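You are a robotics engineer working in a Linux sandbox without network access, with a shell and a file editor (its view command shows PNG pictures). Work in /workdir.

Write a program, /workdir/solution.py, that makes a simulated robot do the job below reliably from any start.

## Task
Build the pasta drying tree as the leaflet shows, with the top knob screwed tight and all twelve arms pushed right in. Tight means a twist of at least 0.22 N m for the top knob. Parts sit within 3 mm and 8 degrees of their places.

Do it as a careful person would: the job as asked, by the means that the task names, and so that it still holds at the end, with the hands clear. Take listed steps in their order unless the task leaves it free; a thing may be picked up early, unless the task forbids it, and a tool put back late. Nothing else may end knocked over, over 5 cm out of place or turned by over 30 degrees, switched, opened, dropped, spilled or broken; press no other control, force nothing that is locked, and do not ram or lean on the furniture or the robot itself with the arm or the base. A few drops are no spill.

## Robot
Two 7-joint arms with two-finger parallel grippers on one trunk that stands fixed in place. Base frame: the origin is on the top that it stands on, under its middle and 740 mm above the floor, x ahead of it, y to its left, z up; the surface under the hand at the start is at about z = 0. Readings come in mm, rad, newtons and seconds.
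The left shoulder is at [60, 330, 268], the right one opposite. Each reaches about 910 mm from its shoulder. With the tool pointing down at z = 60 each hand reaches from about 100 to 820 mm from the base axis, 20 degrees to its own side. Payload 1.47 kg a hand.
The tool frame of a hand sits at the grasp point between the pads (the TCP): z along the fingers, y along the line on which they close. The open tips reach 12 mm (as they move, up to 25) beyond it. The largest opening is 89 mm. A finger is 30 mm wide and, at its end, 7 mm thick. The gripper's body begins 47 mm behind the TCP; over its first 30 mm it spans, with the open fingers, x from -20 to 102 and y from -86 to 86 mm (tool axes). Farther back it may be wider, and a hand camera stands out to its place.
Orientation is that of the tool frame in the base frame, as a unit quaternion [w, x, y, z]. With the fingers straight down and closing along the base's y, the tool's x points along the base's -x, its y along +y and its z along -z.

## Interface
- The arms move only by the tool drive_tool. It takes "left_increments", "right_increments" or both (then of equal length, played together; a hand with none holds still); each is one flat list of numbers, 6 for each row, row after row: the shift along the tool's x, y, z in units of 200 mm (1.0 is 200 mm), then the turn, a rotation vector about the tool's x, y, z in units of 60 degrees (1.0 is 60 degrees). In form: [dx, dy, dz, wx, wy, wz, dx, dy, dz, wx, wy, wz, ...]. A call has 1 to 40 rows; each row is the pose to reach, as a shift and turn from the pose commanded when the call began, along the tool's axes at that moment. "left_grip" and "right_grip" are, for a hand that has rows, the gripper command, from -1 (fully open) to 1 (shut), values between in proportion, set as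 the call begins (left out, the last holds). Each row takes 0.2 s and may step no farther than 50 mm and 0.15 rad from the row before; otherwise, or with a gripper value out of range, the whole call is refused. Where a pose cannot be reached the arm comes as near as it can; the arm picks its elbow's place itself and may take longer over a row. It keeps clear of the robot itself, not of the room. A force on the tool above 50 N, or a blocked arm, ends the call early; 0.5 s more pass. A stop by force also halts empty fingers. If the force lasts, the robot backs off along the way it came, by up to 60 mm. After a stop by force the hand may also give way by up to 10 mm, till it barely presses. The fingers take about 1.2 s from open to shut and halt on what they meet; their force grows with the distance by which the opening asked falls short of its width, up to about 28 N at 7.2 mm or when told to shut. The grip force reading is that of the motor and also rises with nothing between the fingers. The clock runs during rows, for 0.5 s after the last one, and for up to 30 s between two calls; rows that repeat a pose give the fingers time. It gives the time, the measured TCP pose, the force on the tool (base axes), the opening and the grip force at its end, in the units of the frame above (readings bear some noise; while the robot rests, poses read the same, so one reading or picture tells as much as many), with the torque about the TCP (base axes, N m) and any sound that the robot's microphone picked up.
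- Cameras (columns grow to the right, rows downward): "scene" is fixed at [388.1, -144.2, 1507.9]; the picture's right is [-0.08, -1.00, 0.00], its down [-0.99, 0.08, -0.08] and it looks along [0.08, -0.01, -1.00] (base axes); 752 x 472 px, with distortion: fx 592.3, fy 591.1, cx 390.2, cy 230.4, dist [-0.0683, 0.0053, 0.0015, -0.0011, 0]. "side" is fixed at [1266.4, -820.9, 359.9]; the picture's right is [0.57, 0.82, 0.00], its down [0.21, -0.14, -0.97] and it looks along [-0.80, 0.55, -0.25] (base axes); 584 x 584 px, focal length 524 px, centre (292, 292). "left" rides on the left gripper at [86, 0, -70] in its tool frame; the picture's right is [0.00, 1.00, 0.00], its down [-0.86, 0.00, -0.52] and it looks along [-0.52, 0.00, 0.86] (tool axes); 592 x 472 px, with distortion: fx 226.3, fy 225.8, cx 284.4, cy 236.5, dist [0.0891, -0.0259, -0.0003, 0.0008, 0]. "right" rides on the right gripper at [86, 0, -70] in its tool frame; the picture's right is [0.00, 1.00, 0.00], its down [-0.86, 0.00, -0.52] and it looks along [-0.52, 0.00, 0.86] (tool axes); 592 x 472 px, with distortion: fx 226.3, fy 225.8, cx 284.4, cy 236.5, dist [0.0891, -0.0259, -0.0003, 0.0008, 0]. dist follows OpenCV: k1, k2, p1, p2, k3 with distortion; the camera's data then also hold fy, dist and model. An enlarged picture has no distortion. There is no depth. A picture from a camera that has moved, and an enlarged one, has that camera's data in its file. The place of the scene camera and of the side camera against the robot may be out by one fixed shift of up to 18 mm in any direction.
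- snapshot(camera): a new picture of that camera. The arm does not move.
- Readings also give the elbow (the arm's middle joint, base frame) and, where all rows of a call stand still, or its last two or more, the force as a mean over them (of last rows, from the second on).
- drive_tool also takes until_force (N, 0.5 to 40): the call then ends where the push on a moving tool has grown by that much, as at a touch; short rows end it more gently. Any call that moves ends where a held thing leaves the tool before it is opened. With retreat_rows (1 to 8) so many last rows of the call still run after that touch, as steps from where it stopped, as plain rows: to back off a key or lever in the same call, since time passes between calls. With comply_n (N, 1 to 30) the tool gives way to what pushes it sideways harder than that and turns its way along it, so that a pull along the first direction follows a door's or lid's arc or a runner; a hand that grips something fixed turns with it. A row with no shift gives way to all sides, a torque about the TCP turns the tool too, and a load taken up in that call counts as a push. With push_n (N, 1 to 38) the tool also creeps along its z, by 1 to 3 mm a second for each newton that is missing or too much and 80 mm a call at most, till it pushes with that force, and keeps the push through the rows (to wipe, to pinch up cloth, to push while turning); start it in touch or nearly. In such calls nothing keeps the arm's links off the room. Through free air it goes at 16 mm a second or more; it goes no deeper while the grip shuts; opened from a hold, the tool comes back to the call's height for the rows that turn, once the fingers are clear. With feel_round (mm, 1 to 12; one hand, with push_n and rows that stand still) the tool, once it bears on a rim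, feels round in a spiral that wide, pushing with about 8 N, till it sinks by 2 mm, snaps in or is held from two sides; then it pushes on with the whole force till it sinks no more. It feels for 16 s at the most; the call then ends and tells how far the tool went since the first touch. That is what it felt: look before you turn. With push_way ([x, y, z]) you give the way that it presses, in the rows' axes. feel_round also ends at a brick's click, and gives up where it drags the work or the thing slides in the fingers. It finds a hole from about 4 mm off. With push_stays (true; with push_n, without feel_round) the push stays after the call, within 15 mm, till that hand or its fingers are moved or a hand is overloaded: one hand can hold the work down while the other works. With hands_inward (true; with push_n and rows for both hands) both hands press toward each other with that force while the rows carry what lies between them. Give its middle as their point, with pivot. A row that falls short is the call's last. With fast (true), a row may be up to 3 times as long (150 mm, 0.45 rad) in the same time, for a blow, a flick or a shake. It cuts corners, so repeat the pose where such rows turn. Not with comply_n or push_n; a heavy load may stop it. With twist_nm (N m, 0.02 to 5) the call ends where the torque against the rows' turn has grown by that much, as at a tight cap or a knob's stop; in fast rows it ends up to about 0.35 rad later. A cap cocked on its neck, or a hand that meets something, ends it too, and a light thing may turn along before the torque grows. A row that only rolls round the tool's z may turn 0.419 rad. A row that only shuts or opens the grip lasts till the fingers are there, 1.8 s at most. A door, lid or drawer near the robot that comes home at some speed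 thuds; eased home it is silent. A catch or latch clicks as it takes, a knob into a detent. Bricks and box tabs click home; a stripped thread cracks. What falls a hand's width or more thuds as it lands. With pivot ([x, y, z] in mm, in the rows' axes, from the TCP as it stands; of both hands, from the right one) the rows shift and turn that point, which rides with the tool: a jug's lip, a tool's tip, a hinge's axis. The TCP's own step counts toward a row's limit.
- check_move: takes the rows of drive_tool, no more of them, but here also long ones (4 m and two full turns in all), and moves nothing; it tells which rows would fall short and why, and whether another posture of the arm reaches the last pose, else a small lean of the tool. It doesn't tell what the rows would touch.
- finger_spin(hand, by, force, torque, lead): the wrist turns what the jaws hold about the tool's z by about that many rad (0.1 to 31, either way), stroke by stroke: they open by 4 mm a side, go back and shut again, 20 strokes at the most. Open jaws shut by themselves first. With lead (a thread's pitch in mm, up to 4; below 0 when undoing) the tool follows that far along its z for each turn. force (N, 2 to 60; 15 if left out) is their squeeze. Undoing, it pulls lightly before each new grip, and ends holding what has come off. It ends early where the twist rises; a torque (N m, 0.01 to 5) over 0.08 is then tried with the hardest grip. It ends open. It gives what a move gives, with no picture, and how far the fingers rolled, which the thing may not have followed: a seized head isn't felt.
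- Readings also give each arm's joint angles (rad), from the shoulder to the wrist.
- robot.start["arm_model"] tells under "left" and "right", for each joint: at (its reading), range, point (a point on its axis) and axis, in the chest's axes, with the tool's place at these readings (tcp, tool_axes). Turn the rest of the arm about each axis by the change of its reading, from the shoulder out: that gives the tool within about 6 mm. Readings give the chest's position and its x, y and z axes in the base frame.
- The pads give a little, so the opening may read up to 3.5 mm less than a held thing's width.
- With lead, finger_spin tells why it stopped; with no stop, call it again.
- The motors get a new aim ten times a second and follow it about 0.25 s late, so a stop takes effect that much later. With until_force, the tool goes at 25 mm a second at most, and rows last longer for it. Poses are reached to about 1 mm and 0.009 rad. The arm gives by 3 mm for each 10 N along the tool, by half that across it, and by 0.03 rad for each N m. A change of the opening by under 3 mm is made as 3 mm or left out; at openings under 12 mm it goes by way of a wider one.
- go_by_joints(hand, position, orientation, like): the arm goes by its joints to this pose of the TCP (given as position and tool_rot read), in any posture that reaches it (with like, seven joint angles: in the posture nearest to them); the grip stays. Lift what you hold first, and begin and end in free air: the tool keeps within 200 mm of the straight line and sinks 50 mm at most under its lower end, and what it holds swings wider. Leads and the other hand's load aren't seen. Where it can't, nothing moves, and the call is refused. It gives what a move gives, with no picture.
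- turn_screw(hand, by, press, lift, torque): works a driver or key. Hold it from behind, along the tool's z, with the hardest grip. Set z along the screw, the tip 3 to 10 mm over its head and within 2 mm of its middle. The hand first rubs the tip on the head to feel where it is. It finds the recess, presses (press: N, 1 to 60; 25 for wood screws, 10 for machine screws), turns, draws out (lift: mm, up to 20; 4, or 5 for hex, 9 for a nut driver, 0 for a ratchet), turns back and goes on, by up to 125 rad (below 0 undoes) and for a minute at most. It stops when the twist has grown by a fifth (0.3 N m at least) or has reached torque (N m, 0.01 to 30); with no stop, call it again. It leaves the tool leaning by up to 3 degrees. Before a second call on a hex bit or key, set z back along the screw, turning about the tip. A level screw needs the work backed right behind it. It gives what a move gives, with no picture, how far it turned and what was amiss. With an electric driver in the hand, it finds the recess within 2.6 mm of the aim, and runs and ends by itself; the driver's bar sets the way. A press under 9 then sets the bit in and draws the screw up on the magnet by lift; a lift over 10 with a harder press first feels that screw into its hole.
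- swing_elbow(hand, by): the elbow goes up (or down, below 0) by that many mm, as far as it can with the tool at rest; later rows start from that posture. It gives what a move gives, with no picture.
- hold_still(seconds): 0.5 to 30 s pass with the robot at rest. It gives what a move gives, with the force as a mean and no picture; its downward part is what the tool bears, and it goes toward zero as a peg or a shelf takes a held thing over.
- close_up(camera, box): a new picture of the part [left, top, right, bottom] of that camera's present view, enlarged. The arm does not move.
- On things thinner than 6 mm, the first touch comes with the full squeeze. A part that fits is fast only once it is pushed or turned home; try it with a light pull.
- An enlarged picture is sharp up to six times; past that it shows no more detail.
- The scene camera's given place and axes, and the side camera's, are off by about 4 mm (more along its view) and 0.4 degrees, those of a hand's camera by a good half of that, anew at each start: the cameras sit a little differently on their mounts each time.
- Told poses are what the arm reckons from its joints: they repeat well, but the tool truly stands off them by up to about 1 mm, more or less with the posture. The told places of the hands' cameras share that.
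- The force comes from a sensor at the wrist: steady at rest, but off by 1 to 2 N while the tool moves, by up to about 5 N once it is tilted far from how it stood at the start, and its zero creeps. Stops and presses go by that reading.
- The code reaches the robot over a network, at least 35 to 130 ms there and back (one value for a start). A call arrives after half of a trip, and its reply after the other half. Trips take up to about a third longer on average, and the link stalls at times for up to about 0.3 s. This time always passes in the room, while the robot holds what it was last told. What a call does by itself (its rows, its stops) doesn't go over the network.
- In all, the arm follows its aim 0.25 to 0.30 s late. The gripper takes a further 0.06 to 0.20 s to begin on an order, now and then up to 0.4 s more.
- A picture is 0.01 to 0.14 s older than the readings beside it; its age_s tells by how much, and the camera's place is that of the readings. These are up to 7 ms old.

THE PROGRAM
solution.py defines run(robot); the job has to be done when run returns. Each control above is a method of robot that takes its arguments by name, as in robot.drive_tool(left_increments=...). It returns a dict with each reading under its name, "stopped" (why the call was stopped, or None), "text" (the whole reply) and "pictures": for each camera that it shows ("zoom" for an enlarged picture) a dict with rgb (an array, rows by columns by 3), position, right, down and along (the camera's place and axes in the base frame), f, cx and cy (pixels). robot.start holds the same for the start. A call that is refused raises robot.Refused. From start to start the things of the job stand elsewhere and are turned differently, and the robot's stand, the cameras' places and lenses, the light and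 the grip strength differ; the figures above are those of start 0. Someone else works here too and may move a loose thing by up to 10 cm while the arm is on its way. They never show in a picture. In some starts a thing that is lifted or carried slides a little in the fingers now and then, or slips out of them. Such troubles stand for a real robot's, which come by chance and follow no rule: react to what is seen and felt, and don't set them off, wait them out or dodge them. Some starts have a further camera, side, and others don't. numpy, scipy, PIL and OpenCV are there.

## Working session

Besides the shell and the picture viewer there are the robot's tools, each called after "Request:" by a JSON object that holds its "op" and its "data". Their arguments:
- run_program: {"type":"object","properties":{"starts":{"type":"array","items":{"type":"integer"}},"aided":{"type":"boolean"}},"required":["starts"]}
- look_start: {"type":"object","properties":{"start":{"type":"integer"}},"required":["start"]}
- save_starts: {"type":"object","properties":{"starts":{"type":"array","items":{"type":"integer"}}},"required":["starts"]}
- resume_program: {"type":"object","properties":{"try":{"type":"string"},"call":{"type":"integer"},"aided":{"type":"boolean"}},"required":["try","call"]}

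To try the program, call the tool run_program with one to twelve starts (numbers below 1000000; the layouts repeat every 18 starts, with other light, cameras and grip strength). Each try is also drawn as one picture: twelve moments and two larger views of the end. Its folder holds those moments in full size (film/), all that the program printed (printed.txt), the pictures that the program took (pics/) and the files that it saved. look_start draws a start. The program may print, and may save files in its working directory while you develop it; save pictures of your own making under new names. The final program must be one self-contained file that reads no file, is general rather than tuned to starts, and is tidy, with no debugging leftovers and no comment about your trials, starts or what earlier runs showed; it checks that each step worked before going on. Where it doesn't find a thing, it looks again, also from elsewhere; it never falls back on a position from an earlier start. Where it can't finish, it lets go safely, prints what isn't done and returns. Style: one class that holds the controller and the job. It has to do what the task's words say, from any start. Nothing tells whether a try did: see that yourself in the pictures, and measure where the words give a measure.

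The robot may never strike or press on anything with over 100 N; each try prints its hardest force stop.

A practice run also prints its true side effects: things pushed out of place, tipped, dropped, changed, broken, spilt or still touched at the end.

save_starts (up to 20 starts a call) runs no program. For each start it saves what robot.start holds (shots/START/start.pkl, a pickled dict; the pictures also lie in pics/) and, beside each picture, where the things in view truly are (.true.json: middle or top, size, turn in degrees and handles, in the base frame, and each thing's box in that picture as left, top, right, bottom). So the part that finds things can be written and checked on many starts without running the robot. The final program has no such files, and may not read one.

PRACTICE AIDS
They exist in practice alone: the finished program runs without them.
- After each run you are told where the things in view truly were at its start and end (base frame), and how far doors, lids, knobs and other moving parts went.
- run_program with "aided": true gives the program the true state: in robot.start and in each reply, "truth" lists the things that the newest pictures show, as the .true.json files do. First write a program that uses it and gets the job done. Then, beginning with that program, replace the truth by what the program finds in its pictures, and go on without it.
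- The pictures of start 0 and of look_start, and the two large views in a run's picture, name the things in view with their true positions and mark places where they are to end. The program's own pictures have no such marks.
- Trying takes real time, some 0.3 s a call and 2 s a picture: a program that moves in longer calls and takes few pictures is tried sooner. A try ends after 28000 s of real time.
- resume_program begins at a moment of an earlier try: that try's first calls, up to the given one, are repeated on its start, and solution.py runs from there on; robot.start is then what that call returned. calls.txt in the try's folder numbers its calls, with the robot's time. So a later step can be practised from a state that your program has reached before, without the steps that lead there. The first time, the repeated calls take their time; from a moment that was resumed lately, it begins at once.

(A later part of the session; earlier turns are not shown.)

```bash
cd /workdir; ls; wc -l src/*; cat build.py; cat src/a_head.py src/b_geom.py src/b_parts.py
```

```text
build.py
dev
pics
runs
shots
solution.py
src
start0
tmp
   37 src/a_head.py
  168 src/b_geom.py
   57 src/b_parts.py
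  136 src/c_find.py
   66 src/c_room.py
  140 src/c_vision.py
  314 src/d_robot.py
  194 src/e_see.py
  345 src/f_job.py
  194 src/g_arms.py
   65 src/h_main.py
   31 src/t_survey.py
   76 src/z_dev.py
 1823 total
"""python3 build.py [final] [stop=words] [resume=ckfile]"""
import sys,re
a=dict((s.split('=',1)+[''])[:2] for s in sys.argv[1:])
src=''.join(open(f'/workdir/src/{n}.py').read() for n in 'a_head b_geom b_parts c_vision c_find c_room d_robot e_see f_job g_arms h_main'.split())
if 'final' in a: src=''.join(l for l in src.splitlines(True) if not l.rstrip().endswith('#D'))
else: src+=f"\nSTOP={a.get('stop')!r}\nRESUME={a.get('resume')!r}\n"+open('/workdir/src/z_dev.py').read()
if 'script' in a: src+='\n'+open(a['script']).read()
compile(src,'solution.py','exec'); open('/workdir/solution.py','w').write(src); print(len(src.splitlines()),'lines')
"""Builds the pasta drying tree with two arms, guided by the hand cameras.

Lengths are in mm, forces in N; a pose is a 4 x 4 matrix in the base frame.
A part's frame has its origin at the end that leads when it is fitted, and z along its axis.
"""
from functools import partial

import cv2
import numpy as np
from scipy import ndimage
from scipy.spatial.transform import Rotation

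HANDS = ('left', 'right')
OTHER = {'left': 'right', 'right': 'left'}
DEG = np.pi / 180
UP = np.array([0., 0., 1.])
FLOOR = -740.

# The arms: the left one mirrors the right one. The joints turn about z and y in turn.
MIRROR = {'left': np.array([-1., 1, -1, 1, -1, 1, -1]), 'right': np.ones(7)}
SHOULDER = {'left': np.array([60., 330, 268]), 'right': np.array([60., -330, 268])}
LINKS = np.array([[0, 0, 0], [0, 0, 0], [0, 0, 0], [52.5, 0, 293], [-77.5, 0, 342.5], [0, 0, 0], [-76, 0, 97],
                  [0, 0, 149.9]])
LOWEST = np.array([-3.054, -2.024, -3.054, -0.052, -3.054, -1.658, -3.054])
HIGHEST = np.array([3.054, 2.059, 3.054, 3.159, 3.054, 3.106, 3.054])
# Balls that cover an arm: link, x, y, z, radius. Link 7 is the tool.
ARM_BALLS = np.array([
    (0, 0, 0, -220, 62), (0, 0, 0, -150, 56), (0, 0, 0, -75, 56), (0, 0, 0, 0, 62), (1, 0, 80, 0, 64),
    (1, 0, 75, 70, 60), (1, 0, 35, 130, 60), (2, 0, 0, 190, 55), (2, 25, 0, 245, 58), (3, 0, 0, 0, 60),
    (3, 0, -80, 0, 60), (3, -40, -75, 60, 56), (3, -72, -35, 115, 56), (3, -77, 0, 170, 48), (4, 0, -25, -120, 46),
    (4, 0, -65, -65, 42), (4, 0, -65, 0, 48), (5, 0, 0, 0, 54), (5, -40, 0, 0, 52), (5, -76, 0, 0, 52),
    (5, -76, 0, 50, 48), (7, 0, 0, -150, 46), (7, 0, 0, -112, 46), (7, 0, 20, -75, 32), (7, 0, -20, -75, 32),
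    (7, -36, 0, -92, 28), (7, 88, 0, -74, 22), (7, 55, 0, -95, 16)], float)
# Capsules are rows of two ends and a radius.
MAST = np.array([(0, 0, 0, 0, 0, 40, 52), (60, 0, 85, -60, 0, 95, 36), (-25, 0, 100, -125, 0, 600, 24),
                 (-125, 0, 600, -100, 0, 790, 40)], float)
MAP_CORNER, MAP_CELL, MAP_SHAPE = np.array([-600., -1100, 0]), 10., (170, 180, 75)


def unit(v):
    v = np.asarray(v, float)
    return v / (np.linalg.norm(v, axis=-1, keepdims=True) + 1e-12)


def pose(p=(0, 0, 0), R=None):
    T = np.eye(4)
    T[:3, 3] = p
    if R is not None:
        T[:3, :3] = R
    return T


def shift(x=0., y=0., z=0.):
    return pose((x, y, z))


def turn(x=0., y=0., z=0.):
    return pose(R=Rotation.from_rotvec((x, y, z)).as_matrix())


def nudge(v):
    """The pose of a shift v[:3] and a rotation vector v[3:]."""
    return shift(*v[:3]) @ turn(*v[3:6])


def offset(T):
    """The shift and the rotation vector of a pose."""
    return np.r_[T[:3, 3], Rotation.from_matrix(T[:3, :3]).as_rotvec()]


def inv(T):
    return pose(-T[:3, :3].T @ T[:3, 3], T[:3, :3].T)


def put(T, points):
    return np.asarray(points, float) @ T[:3, :3].T + T[:3, 3]


def heading(angle):
    return np.array([np.cos(angle), np.sin(angle), 0.])


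def bearing(v):
    return np.arctan2(v[1], v[0])


def wrap(angle, period=2 * np.pi):
    return (angle + period / 2) % period - period / 2


def level(origin, axis):
    """The frame of a rod that starts at origin and runs along axis, with y upward."""
    z = unit(axis)
    x = unit(np.cross(UP, z))
    return pose(origin, np.c_[x, np.cross(z, x), z])


def downward(p, camera_side, lean=0.):
    """A tool pose at p with the fingers down, then leaning toward the side that the camera is on."""
    return pose(p) @ turn(z=camera_side) @ turn(x=np.pi) @ turn(y=lean)


def capsule_gaps(points, capsules):
    """The distance from each point to the nearest of the capsules."""
    a, d = capsules[:, :3], capsules[:, 3:6] - capsules[:, :3]
    length2 = (d * d).sum(1) + 1e-9
    along = points @ d.T - (a * d).sum(1)
    t = np.clip(along / length2, 0, 1)
    square = (points * points).sum(-1)[..., None] - 2 * points @ a.T + (a * a).sum(1) + t * (t * length2 - 2 * along)
    return (np.sqrt(np.maximum(square, 0)) - capsules[:, 6]).min(-1)


def rotations(angles, axis):
    i, j = (axis + 1) % 3, (axis + 2) % 3
    R = np.zeros((len(angles), 3, 3))
    R[:, axis, axis] = 1
    R[:, i, i] = R[:, j, j] = np.cos(angles)
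    R[:, j, i] = np.sin(angles)
    R[:, i, j] = -R[:, j, i]
    return R


def link_frames(hand, Q):
    """Origins and axes of the seven links and the tool, for each row of joint angles."""
    Q = np.atleast_2d(Q) * MIRROR[hand]
    P, R = np.zeros((len(Q), 8, 3)), np.zeros((len(Q), 8, 3, 3))
    p, axes = SHOULDER[hand], np.eye(3)
    for j in range(8):
        p = p + axes @ LINKS[j]
        axes = axes @ (rotations(Q[:, j], 2 - j % 2) if j < 7 else np.diag([-1., -1, 1]))
        P[:, j], R[:, j] = p, axes
    return P, R


def tool_pose(hand, q):
    P, R = link_frames(hand, q)
    return pose(P[0, 7], R[0, 7])


def jacobians(hand, P, R):
    axes = np.stack([R[:, j, :, 2 - j % 2] for j in range(7)], 1) * MIRROR[hand][:, None]
    return np.concatenate([np.cross(axes, P[:, 7:] - P[:, :7]), axes], 2).transpose(0, 2, 1)


def solve_joints(hand, T, samples=90):
    """All postures that put the tool at T, for evenly spaced angles of the last joint."""
    q7 = np.linspace(LOWEST[6], HIGHEST[6], samples)
    R6 = T[:3, :3] @ rotations(np.pi - q7, 2)
    wrist = T[:3, 3] - LINKS[7, 2] * T[:3, 2] - R6 @ LINKS[6] - SHOULDER[hand]
    reach = np.linalg.norm(wrist, axis=1)
    upper, fore = np.linalg.norm(LINKS[3:5], axis=1)
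    bend = (reach ** 2 - upper ** 2 - fore ** 2) / (2 * upper * fore)
    ok = np.abs(bend) < 1
    q7, R6, u = q7[ok], R6[ok], unit(wrist[ok])
    q4 = np.arccos(bend[ok]) + np.arctan2(np.abs(LINKS[3:5, 0]), LINKS[3:5, 2]).sum()
    R4 = rotations(q4, 1)
    u0 = unit(LINKS[3] + R4 @ LINKS[4])
    v0 = np.cross([0, 1, 0], u0)
    along = (R6[:, :, 1] * u).sum(1)
    across = R6[:, :, 1] - along[:, None] * u
    swivel = -(R4[:, :, 2] * u0).sum(1) * along / ((R4[:, :, 2] * v0).sum(1) * np.linalg.norm(across, axis=1) + 1e-12)
    ok = np.abs(swivel) < 1
    q4, q7, R4, R6, u, u0, v0, across, swivel = (a[ok] for a in (q4, q7, R4, R6, u, u0, v0, unit(across), swivel))
    found = []
    for side in (1, -1):
        v = swivel[:, None] * across + side * np.sqrt(1 - swivel[:, None] ** 2) * np.cross(u, across)
        R3 = np.stack([u, v, np.cross(u, v)], 2) @ np.stack([u0, v0, np.cross(u0, v0)], 1)
        M = (R3 @ R4).transpose(0, 2, 1) @ R6
        q5, q6 = np.arctan2(-M[:, 0, 1], M[:, 1, 1]), np.arctan2(-M[:, 2, 0], M[:, 2, 2])
        for s in (1, -1):
            found.append(np.c_[np.arctan2(s * R3[:, 1, 2], s * R3[:, 0, 2]), s * np.arccos(np.clip(R3[:, 2, 2], -1, 1)),
                               np.arctan2(s * R3[:, 2, 1], -s * R3[:, 2, 0]), q4, q5, q6, q7])
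    Q = np.vstack(found)
    return Q[((Q > LOWEST) & (Q < HIGHEST)).all(1)] * MIRROR[hand]


def follow(hand, Q, T):
    """Carries postures on to the tool pose T with the least joint motion; also tells which got there."""
    weights = np.array([1, 1, 1, 200, 200, 200.])
    for _ in range(12):
        P, R = link_frames(hand, Q)
        miss = np.c_[T[:3, 3] - P[:, 7], Rotation.from_matrix(T[:3, :3] @ R[:, 7].transpose(0, 2, 1)).as_rotvec()]
        miss *= weights
        there = np.abs(miss).max(1) < 1
        if there.all():
            break
        J = jacobians(hand, P, R) * weights[:, None]
        step = (J.transpose(0, 2, 1) @ np.linalg.solve(J @ J.transpose(0, 2, 1) + 25 * np.eye(6), miss[..., None]))[..., 0]
        Q = Q + step * np.minimum(1, .3 / (np.abs(step).max(1, keepdims=True) + 1e-9))
    return Q, there


def joint_room(Q):
    return np.minimum(Q - LOWEST, HIGHEST - Q)


def fingertip(width):
    """How far the fingers reach beyond the TCP at some opening."""
    return 24.7 - 12.7 * (width / 89) ** 2


def beads(capsules):
    """Balls along capsules, as rows of centre and radius."""
    return np.vstack([np.zeros((0, 4))] + [np.linspace(c[[0, 1, 2, 6]], c[3:], int(np.linalg.norm(c[3:6] - c[:3]) / c[6]) + 2)
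                                           for c in capsules])


def hole_frame(hole):
    """The frame of an arm's hole on the tree's axis, with z pointing outward. Odd holes are in the lower hub."""
    return level(UP * (223 if hole % 2 else 271), heading(hole * 30 * DEG))


def pair(hole):
    """The two opposite holes that the hands work on together."""
    return {'left': (hole + 6) % 12, 'right': hole}


def rod_grip(along, above, lean):
    """The tool's pose on a rod: over its y side, leaning so that fingers and camera face its leading end."""
    return shift(0, above, along) @ turn(x=90 * DEG + lean) @ turn(z=-90 * DEG)


# Solids are coaxial: low end, high end, radius, fillet, is it a hexagon. Holes: frame, radius, is it a hexagon.
ARM_HOLES = [(hole_frame(hole) @ shift(z=28.9), 5.95, False) for hole in range(12)]
SHAPES = dict(
    foot=dict(solids=[(0, 18, 84.9, 1.4, False), (18, 44, 18.95, 1.6, False)],
              holes=[(shift(z=44), 8.1, True), (shift(62, 0, 44), 5.3, False)]),
    post=dict(solids=[(0, 25, 7.8, 2, True), (25, 190.4, 14.05, 1.2, False), (190.5, 265, 7, 1.2, True),
                      (265, 275, 3.8, 1, False)]),
    wand=dict(solids=[(0, 148.5, 4.9, 1.1, False), (148.5, 180, 7.9, 2.7, False)]),
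    **{name: dict(solids=[(0, 28, 29, 2, False)],
                  holes=[(shift(z=28.1), 7.16, True)] + [(shift(z=-z) @ T, *rest) for T, *rest in ARM_HOLES[odd::2]])
       for name, z, odd in (('cherry', 209, 1), ('walnut', 257, 0))},
    spacer=dict(solids=[(0, 20, 16, 1, False)], holes=[(shift(z=20), 8.5, False)]),
    knob=dict(solids=[(0, 16, 12.9, .4, False), (16, 30.3, 17.75, 1.1, False)]),
    arm=dict(solids=[(0, 150, 6, 1, False)]))
# The places of the trunk's parts in the foot's frame, in the leaflet's order.
SEATS = dict(post=shift(z=19), wand=shift(62, 0, 18), cherry=shift(z=209), spacer=shift(z=237), walnut=shift(z=257),
             knob=shift(z=285))
CUP = dict(solids=[(0, 26.2, 9.3, .1, False)])
# Edges of the open fingers, and the hand camera's usual place, in the tool frame.
FINGER = np.array([[(11.9, 53.2, 14.3), (11.8, 49, 14.2)], [(11.8, 54.5, 12.2), (11.8, 54.6, -1.3)],
                   [(11.9, 55.5, -5.4), (11.9, 55.7, -23.5)], [(10.4, 44.4, 10.1), (-6.9, 44.4, 10)],
                   [(-12.9, 44.2, 4.6), (-13, 44.2, -22.6)]])
FINGERS = dict(lines=np.vstack([FINGER, FINGER * [1, -1, 1]]))
CAMERA = shift(86, 0, -70) @ turn(y=-31.27 * DEG) @ turn(z=90 * DEG)
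RODS = ('post', 'wand', 'arm')
# How each part stands out: weights for lightness, redness and blueness; the contrast; heights of what is spotted;
# how far from its middle or axis the two colours are taken; the least share of its edges that must show.
LOOKS = dict(foot=((.3, -1, 1), .45, [10], (64, 102), .65), post=((1, 0, 0), .25, [30.2, 14], (0, 20), .62),
             cherry=((0, 1, 0), .3, [14], (20, 39), .62), walnut=((-.6, -.5, 1), .35, [14], (20, 39), .72),
             wand=((0, 1, 0), .22, [20.5, 7], (0, 11), .6), arm=((1, 0, 0), .22, [22, 6], (0, 11), .7),
             spacer=((-1, 0, 0), .7, [20], (3, 12), .68), knob=((-.6, -.5, 1), .35, [18], (11, 26), .8))
MAP = np.stack(np.meshgrid(*(MAP_CORNER[i] + MAP_CELL * np.arange(MAP_SHAPE[i]) for i in (0, 1)), 0., indexing='ij'), -1)[:, :, 0]
ARM_GRIP = rod_grip(100, 12, 30 * DEG)
END_PUSH = rod_grip(172, 15.7, 30 * DEG)  # the edge of the shut fingertips bears on the arm's outer end
END_FOR_END = shift(z=150) @ turn(y=np.pi)
FACINGS = np.arange(-180, 31, 15) * DEG  # directions from the tree's axis to the right hand
HOME = 12.3  # from the tree's axis to the inner end of an arm that is right in
# What the fingers take hold of: its width, their opening before, and the TCP's height on a standing part.
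GRIPS = dict(foot=(37.6, 56, 42), post=(28, 46, None), wand=(10, 26, None), cherry=(58, 74, 35), spacer=(32, 48, 28),
             walnut=(58, 74, 30), knob=(35.5, 51, 36), arm=(12, 24, None))
```

```bash
cd /workdir; cat src/c_vision.py src/c_find.py
```

```text
def pixels(picture, points):
    """Where points of the base frame show in a picture."""
    C = put(inv(picture['eye']), points)
    x, y = (C[..., i] / np.maximum(C[..., 2], 1) for i in (0, 1))
    if 'dist' in picture:
        k1, k2, p1, p2, k3 = picture['dist']
        r = np.minimum(x * x + y * y, 3)
        s = 1 + k1 * r + k2 * r ** 2 + k3 * r ** 3
        x, y = x * s + 2 * p1 * x * y + p2 * (r + 2 * x * x), y * s + p1 * (r + 2 * y * y) + 2 * p2 * x * y
    return np.stack([picture['cx'] + picture['f'] * x, picture['cy'] + picture.get('fy', picture['f']) * y], -1)


def sample(image, at):
    return cv2.remap(image, np.float32(at), None, cv2.INTER_LINEAR, borderMode=cv2.BORDER_REPLICATE)


def in_sight(picture, points):
    """Tells which points lie within a picture and not behind the robot."""
    at, eye, balls = pixels(picture, points), picture['eye'][:3, 3], picture['blockers']
    rays, centres = points - eye, balls[:, :3] - eye
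    dot = unit(rays) @ centres.T
    along = np.clip(dot, 0, np.linalg.norm(rays, axis=-1)[..., None])
    return (((centres ** 2).sum(1) + along * (along - 2 * dot) > balls[:, 3] ** 2).all(-1)
            & (at > 4).all(-1) & (at < np.array(picture['rgb'].shape[1::-1]) - 5).all(-1)
            & (rays @ picture['eye'][:3, 1] < .74 * (rays @ picture['eye'][:3, 2])))


def rim(radius, hexagon, n):
    """Points round a circle or a hexagon, and the directions of the line there."""
    if hexagon:
        corners = np.array([heading(k * 60 * DEG) for k in range(7)]) * radius / np.cos(30 * DEG)
        sides = np.diff(corners, axis=0)
        points = corners[:6, None] + sides[:, None] * np.linspace(.2, .8, n // 6)[:, None]
        return points.reshape(-1, 3), np.repeat(unit(sides), n // 6, 0)
    a = (np.arange(n) + .5) * 2 * np.pi / n
    return np.c_[np.cos(a), np.sin(a), 0 * a] * radius, np.c_[-np.sin(a), np.cos(a), 0 * a]


def covered(shape, eye, points):
    """Tells which points a shape hides from the eye; all in the shape's frame."""
    hidden, rays = np.zeros(len(points), bool), eye - points + 1e-9
    for low, high, radius, fillet, _ in shape.get('solids', ()):
        skin = .3 + .4 * fillet
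        first, last = np.sort([(low + skin - points[:, 2]) / rays[:, 2], (high - skin - points[:, 2]) / rays[:, 2]], 0)
        first, last = np.maximum(first, 0), np.minimum(last, 1)
        t = np.clip(-(points * rays)[:, :2].sum(1) / (rays[:, :2] ** 2).sum(1), first, last)
        hidden |= (first < last) & (np.linalg.norm((points + t[:, None] * rays)[:, :2], axis=1) < radius - skin)
    return hidden


def outline(shape, eye):
    """Points on the edges that a shape shows to the eye, and the edges' directions; all in the shape's frame."""
    edges = [(np.linspace(a, b, 12), np.tile(unit(b - a), (12, 1))) for a, b in shape.get('lines', ())]
    away, toward = np.hypot(*eye[:2]), bearing(eye)
    for low, high, radius, fillet, hexagon in shape.get('solids', ()):
        if hexagon:
            corners = np.arange(6) * 60 * DEG
            front = away * np.cos(toward - corners - 30 * DEG) > radius
            shown = front | np.roll(front, 1) if np.linalg.norm(eye) < 200 else front != np.roll(front, 1)
            flanks = [heading(a) * radius / np.cos(30 * DEG) for a in corners[shown]]
        else:
            flanks = [heading(toward + side * np.arccos(radius / away)) * radius for side in (1, -1) if away > radius]
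        heights = np.linspace(low + fillet + .5, high - fillet - .5, int(np.clip((high - low) / 3, 6, 40)))
        edges += [(flank + heights[:, None] * UP, np.tile(UP, (len(heights), 1))) for flank in flanks]
        for z, side in ((low + fillet, -1), (high - fillet, 1)):
            points, along = rim(radius - fillet, hexagon, 48 if radius < 25 else 96)
            points[:, 2] = z
            outward, normal = np.cross(along, UP), unit(np.cross(along, eye - points))
            normal *= np.sign((normal * (outward + side * UP)).sum(1))[:, None]
            grazed = ((normal * outward).sum(1) > -1e-3) & (normal[:, 2] * side > -1e-3)
            edges.append(((points + fillet * normal)[grazed], along[grazed]))
    for T, radius, hexagon in shape.get('holes', ()):
        if unit(eye - T[:3, 3]) @ T[:3, 2] > .25:
            points, along = rim(radius, hexagon, 36)
            edges.append((put(T, points), along @ T[:3, :3].T))
    return tuple(np.vstack(part) for part in zip(*edges))


def fit(scene, sigma, search=True):
    """Adjusts parameters till the edges of a scene lie on the edges in its pictures.

    scene(x) lists (shape, pose, picture); sigma tells how far each parameter may be from zero.
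    Returns the parameters and, for each entry of the scene, the share of its edges that were found."""
    sigma, random = np.array(sigma, float), np.random.default_rng(0)
    n = len(sigma)
    x = np.zeros(n)
    for stage in range(-2 * search, 4):
        entries, moved = scene(x * sigma), [scene((x + 1e-3 * e) * sigma) for e in np.eye(n)]
        J, probes = [], []
        for i, (shape, T, picture) in enumerate(entries):
            eye = picture['eye'][:3, 3]
            points, along = outline(shape, put(inv(T), eye))
            seen = in_sight(picture, put(T, points))
            for other, S, shown_in in entries:
                if shown_in is picture:
                    seen &= ~covered(other, put(inv(S), eye), put(inv(S) @ T, points))
            points, along = points[seen], along[seen]
            at = pixels(picture, put(T, points))
            tangent = unit(pixels(picture, put(T, points + .1 * along)) - at)
            normal = tangent[:, ::-1] * [1, -1]
            J.append(np.stack([((pixels(m[i][2], put(m[i][1], points)) - at) * normal).sum(1) * 1e3 for m in moved], 1))
            probes.append((picture, at, tangent, normal))
        owner, J = np.repeat(np.arange(len(J)), [len(j) for j in J]), np.vstack(J)
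        if len(J) < 12:
            return x * sigma, np.zeros(len(entries))
        spread = (1, .4, 0)[min(stage + 2, 2)]
        span = int(np.clip(2.5 * spread * np.linalg.norm(J, axis=1).max(), 8, 120))
        steps, rows = np.arange(-span, span + 1.), np.arange(len(J))
        profiles = np.vstack([sum(sample(picture['log'], (at + a * tangent)[:, None] + normal[:, None] * steps[:, None])
                                  for a in (-2, 0, 2)) / 3 for picture, at, tangent, normal in probes if len(at)])
        contrast, slope = (np.linalg.norm(ndimage.gaussian_filter1d(p, 1., axis=1, order=1, mode='nearest'), axis=2)
                           for p in (profiles, np.exp(profiles)))
        edge = contrast / (contrast + .05)
        if spread:
            best, scatter = np.zeros(n), np.eye(n) * spread ** 2
            for blur in (span / 16, span / 32, 1, .7):
                trials = np.vstack([best, random.multivariate_normal(best, scatter, 1200)])
                columns = np.clip(np.rint(trials @ J.T) + span, 0, 2 * span).astype(int)
                score = (ndimage.gaussian_filter1d(edge, max(blur, .7), axis=1)[rows, columns].mean(1)
                         - .002 * ((trials + x) ** 2).sum(1))
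                elite = trials[np.argsort(-score)[:25]]
                best, scatter = elite[0], np.cov(elite.T).reshape(n, n) * 1.5 + np.eye(n) * 1e-6
            x = x + best
            continue
        width = 3 if stage < 2 else 2
        j = np.argmax((contrast * np.exp(-.5 * (steps / width) ** 2))[:, 1:-1], 1) + 1
        for _ in range(2):
            j = np.clip(j + np.sign(slope[rows, j + 1] - slope[rows, j - 1]).astype(int)
                        * (np.maximum(slope[rows, j + 1], slope[rows, j - 1]) > slope[rows, j]), 1, 2 * span - 1)
        a, b, c = slope[rows, j - 1], slope[rows, j], slope[rows, j + 1]
        gap = steps[j] + np.clip(.5 * (a - c) / np.minimum(a - 2 * b + c, -1e-9), -.5, .5)
        trust, change = edge[rows, j] * (b >= np.maximum(a, c)), np.zeros(n)
        for _ in range(4):
            weighted = J.T * trust / (1 + ((gap - J @ change) * 2 / width) ** 2) ** 2
            change = np.linalg.solve(weighted @ J + 2 * np.eye(n), weighted @ gap - 2 * x)
        x = x + change
    found = (np.abs(gap - J @ change) < 1.5) & (trust > .2)
    return x * sigma, np.bincount(owner, found, len(entries)) / np.maximum(np.bincount(owner, None, len(entries)), 20)


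def tint(picture, points):
    """Lightness, redness and blueness at some points, as logarithms."""
    red, green, blue = np.moveaxis(sample(picture['log'], pixels(picture, points)), -1, 0)
    return np.stack([green, red - green, blue - green], -1)


def top_view(picture, middle, radius, height):
    """The tints of a level square in cells of 2 mm, which cells are seen well, and the cells' places."""
    span = np.arange(-radius, radius, 2.)
    places = np.stack([*np.meshgrid(middle[0] + span, middle[1] + span, indexing='ij'), np.full((len(span),) * 2, height)], -1)
    coarse = places[2::4, 2::4]
    seen = in_sight(picture, coarse) & (unit(coarse - picture['eye'][:3, 3])[..., 2] < -.62)
    return tint(picture, places), cv2.resize(np.uint8(seen), (len(span),) * 2, interpolation=cv2.INTER_NEAREST) > 0, places


def peaks(score, least, apart):
    """The highest local maxima of an array, highest first."""
    tops = np.argwhere((score > least) & (score == ndimage.maximum_filter(score, apart)))
    return sorted(map(tuple, tops), key=lambda index: -score[index])[:24]


def spot_rods(feature, seen, width, length, beside):
    """Cells and headings of the bars that stand out to both sides all along their length."""
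    size, side = feature.shape[::-1], round(beside / 2)
    best, headings = np.zeros(feature.shape), np.zeros(feature.shape)
    for degrees in range(0, 180, 4):
        M = cv2.getRotationMatrix2D((size[0] / 2, size[1] / 2), 90 - degrees, 1)
        turned = cv2.warpAffine(np.float32(np.dstack([feature, seen])), M, size)
        inner, outer = (cv2.blur(turned[..., 0], (7, n)) for n in (int(width / 8) * 2 + 1, 1))
        ridge = inner - np.maximum(np.roll(outer, side, 0), np.roll(outer, -side, 0))
        score = cv2.blur(np.tanh(1.5 * ridge) * turned[..., 1], (int(length / 4) * 2 + 1, 1))
        score = cv2.warpAffine(score, M, size, flags=cv2.WARP_INVERSE_MAP | cv2.INTER_LINEAR)
        headings[score > best] = degrees * DEG
        best = np.maximum(best, score)
    return [(cell, headings[cell]) for cell in peaks(ndimage.gaussian_filter(best, .7), .4, 9)]


def spot_discs(feature, seen, radii):
    """Cells in the middle of the discs that stand out nearly all round."""
    smooth = cv2.GaussianBlur(feature, (0, 0), .7 + radii[0] / 16)
    inner, outer = (np.array([np.roll(smooth, np.rint(heading(k * 30 * DEG)[:2] * r / 2).astype(int), (0, 1))
                              for k in range(12)]) for r in radii)
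    return [(cell, 0.) for cell in peaks(np.sort(inner - outer, 0)[1:7].mean(0) * seen, .4, int(radii[1]))]


def bulk(name):
    """The two ends and the radius of a part's largest piece."""
    return max(SHAPES[name]['solids'], key=lambda solid: (solid[1] - solid[0]) * solid[2] ** 2)[:3]


def length(name):
    return SHAPES[name]['solids'][-1][1]


def middle(name, T):
    return put(T, UP * length(name) / 2)


def racked(T):
    """Tells whether an arm lies in a rack."""
    return middle('arm', T)[2] > 19 and abs(T[2, 2]) < 2.5 * DEG


def capsule(name, T):
    """A capsule that roughly covers a part."""
    return np.r_[put(T, [4 * UP, (length(name) - 4) * UP]).ravel(), max(solid[2] for solid in SHAPES[name]['solids'])]


def cover(name):
    """Balls that cover a part, as rows of centre and radius."""
    if name == 'foot':
        return np.c_[rim(70, False, 18)[0] + 9 * UP, np.full(18, 17)]
    return np.array([(0, 0, z, radius + 2) for low, high, radius, _, _ in SHAPES[name]['solids']
                     for z in np.linspace(low, high, int((high - low) / max(radius, 10)) + 3)[1:-1]])


def lying(name, T, x):
    """Moves a part on the table: by x and y, about the vertical and, where x goes on, by height and pitch."""
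    x, half = np.r_[x, 0, 0], shift(z=length(name) / 2)
    about = turn(y=x[2]) @ turn(x=x[4]) if name in RODS else turn(z=x[2])
    return shift(x[0], x[1], x[3]) @ T @ half @ about @ inv(half)


def looks_like(picture, name, T, ends=False):
    """Tells whether a part's colour differs from its surroundings as it should, with wood all round."""
    weights, contrast, _, radii, _ = LOOKS[name]
    low, high, radius = bulk(name)
    if name in RODS:
        rings = [np.linspace((x, 0, low + 4), (x, 0, high - 4), 36) for x in (0, radii[1], -radii[1])]
    else:
        rings = [rim(r, False, 36)[0] + UP * high for r in radii]
    far = rim(length(name) / 2 + 20 if name in RODS else radius + 22, False, 36)[0]
    points = np.array([put(T, ring) for ring in rings] + [far + middle(name, T)])
    tints, seen = tint(picture, points), in_sight(picture, points)
    shown = seen[:-1].all(0)
    if shown.mean() < .4 or not seen[-1].any() or np.percentile((tints[-1] @ (0, 1, -1))[seen[-1]], 65) < .25:
        return False
    step = ((tints[0] - tints[1:-1]) @ weights).mean(0)[shown] / contrast
    return np.percentile(step, 40) > .55 and (not ends or min(step[:3].mean(), step[-3:].mean()) > .2)


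def find_parts(picture, names, centre, radius):
    """Lists name, pose and certainty of the loose parts that a picture shows whole, around a point."""
    tints, seen, places = top_view(picture, centre, radius, 20.)
    eye, found = picture['eye'][:3, 3], []
    for name in (name for name in LOOKS if name in names):
        weights, contrast, heights, radii, least = LOOKS[name]
        low, high, size = bulk(name)
        feature = np.float32(tints @ weights) / contrast
        spots = spot_rods(feature, seen, 2 * size, high - low, radii[1]) if name in RODS else spot_discs(feature, seen, radii)
        for cell, angle in spots:
            if found and capsule_gaps(places[cell][None], np.array([capsule(*f[:2]) for f in found])) < 4:
                continue
            guesses = []
            for height in heights:
                at = eye + (places[cell] - eye) * (eye[2] - height) / (eye[2] - 20)
                ways = (1,) if name == 'arm' else (1, -1)
                guesses += [level(at, way * heading(angle)) @ shift(z=-(low + high) / 2) for way in ways
                            ] if name in RODS else [shift(*at[:2])]
            if name == 'foot':
                ring = put(guesses[0], rim(62, False, 72)[0] + 36 * UP)
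                yellow = ndimage.uniform_filter1d(-tint(picture, ring[None])[0, :, 2], 3, mode='wrap')
                guesses = [guesses[0] @ turn(z=(np.argmax(yellow) + .5) * 5 * DEG)]
            fits = []
            for guess in (guess for guess in guesses if looks_like(picture, name, guess)):
                sigma = [5, 5, .04] if name in RODS else [5, 5, .05 if name == 'foot' else .3]
                x, share = fit(lambda x: [(SHAPES[name], lying(name, guess, x), picture)], sigma)
                fits.append((name, lying(name, guess, x), share[0]))
            _, T, share = max(fits, key=lambda f: f[2], default=(name, None, 0))
            if share > least and looks_like(picture, name, T, name in RODS):
                around = outline(SHAPES[name], put(inv(T), eye))[0]
                if in_sight(picture, put(T, np.vstack([around, UP * [[-8], [length(name) + 8]]]))).all():
                    found.append((name, T, share))
    return found
```

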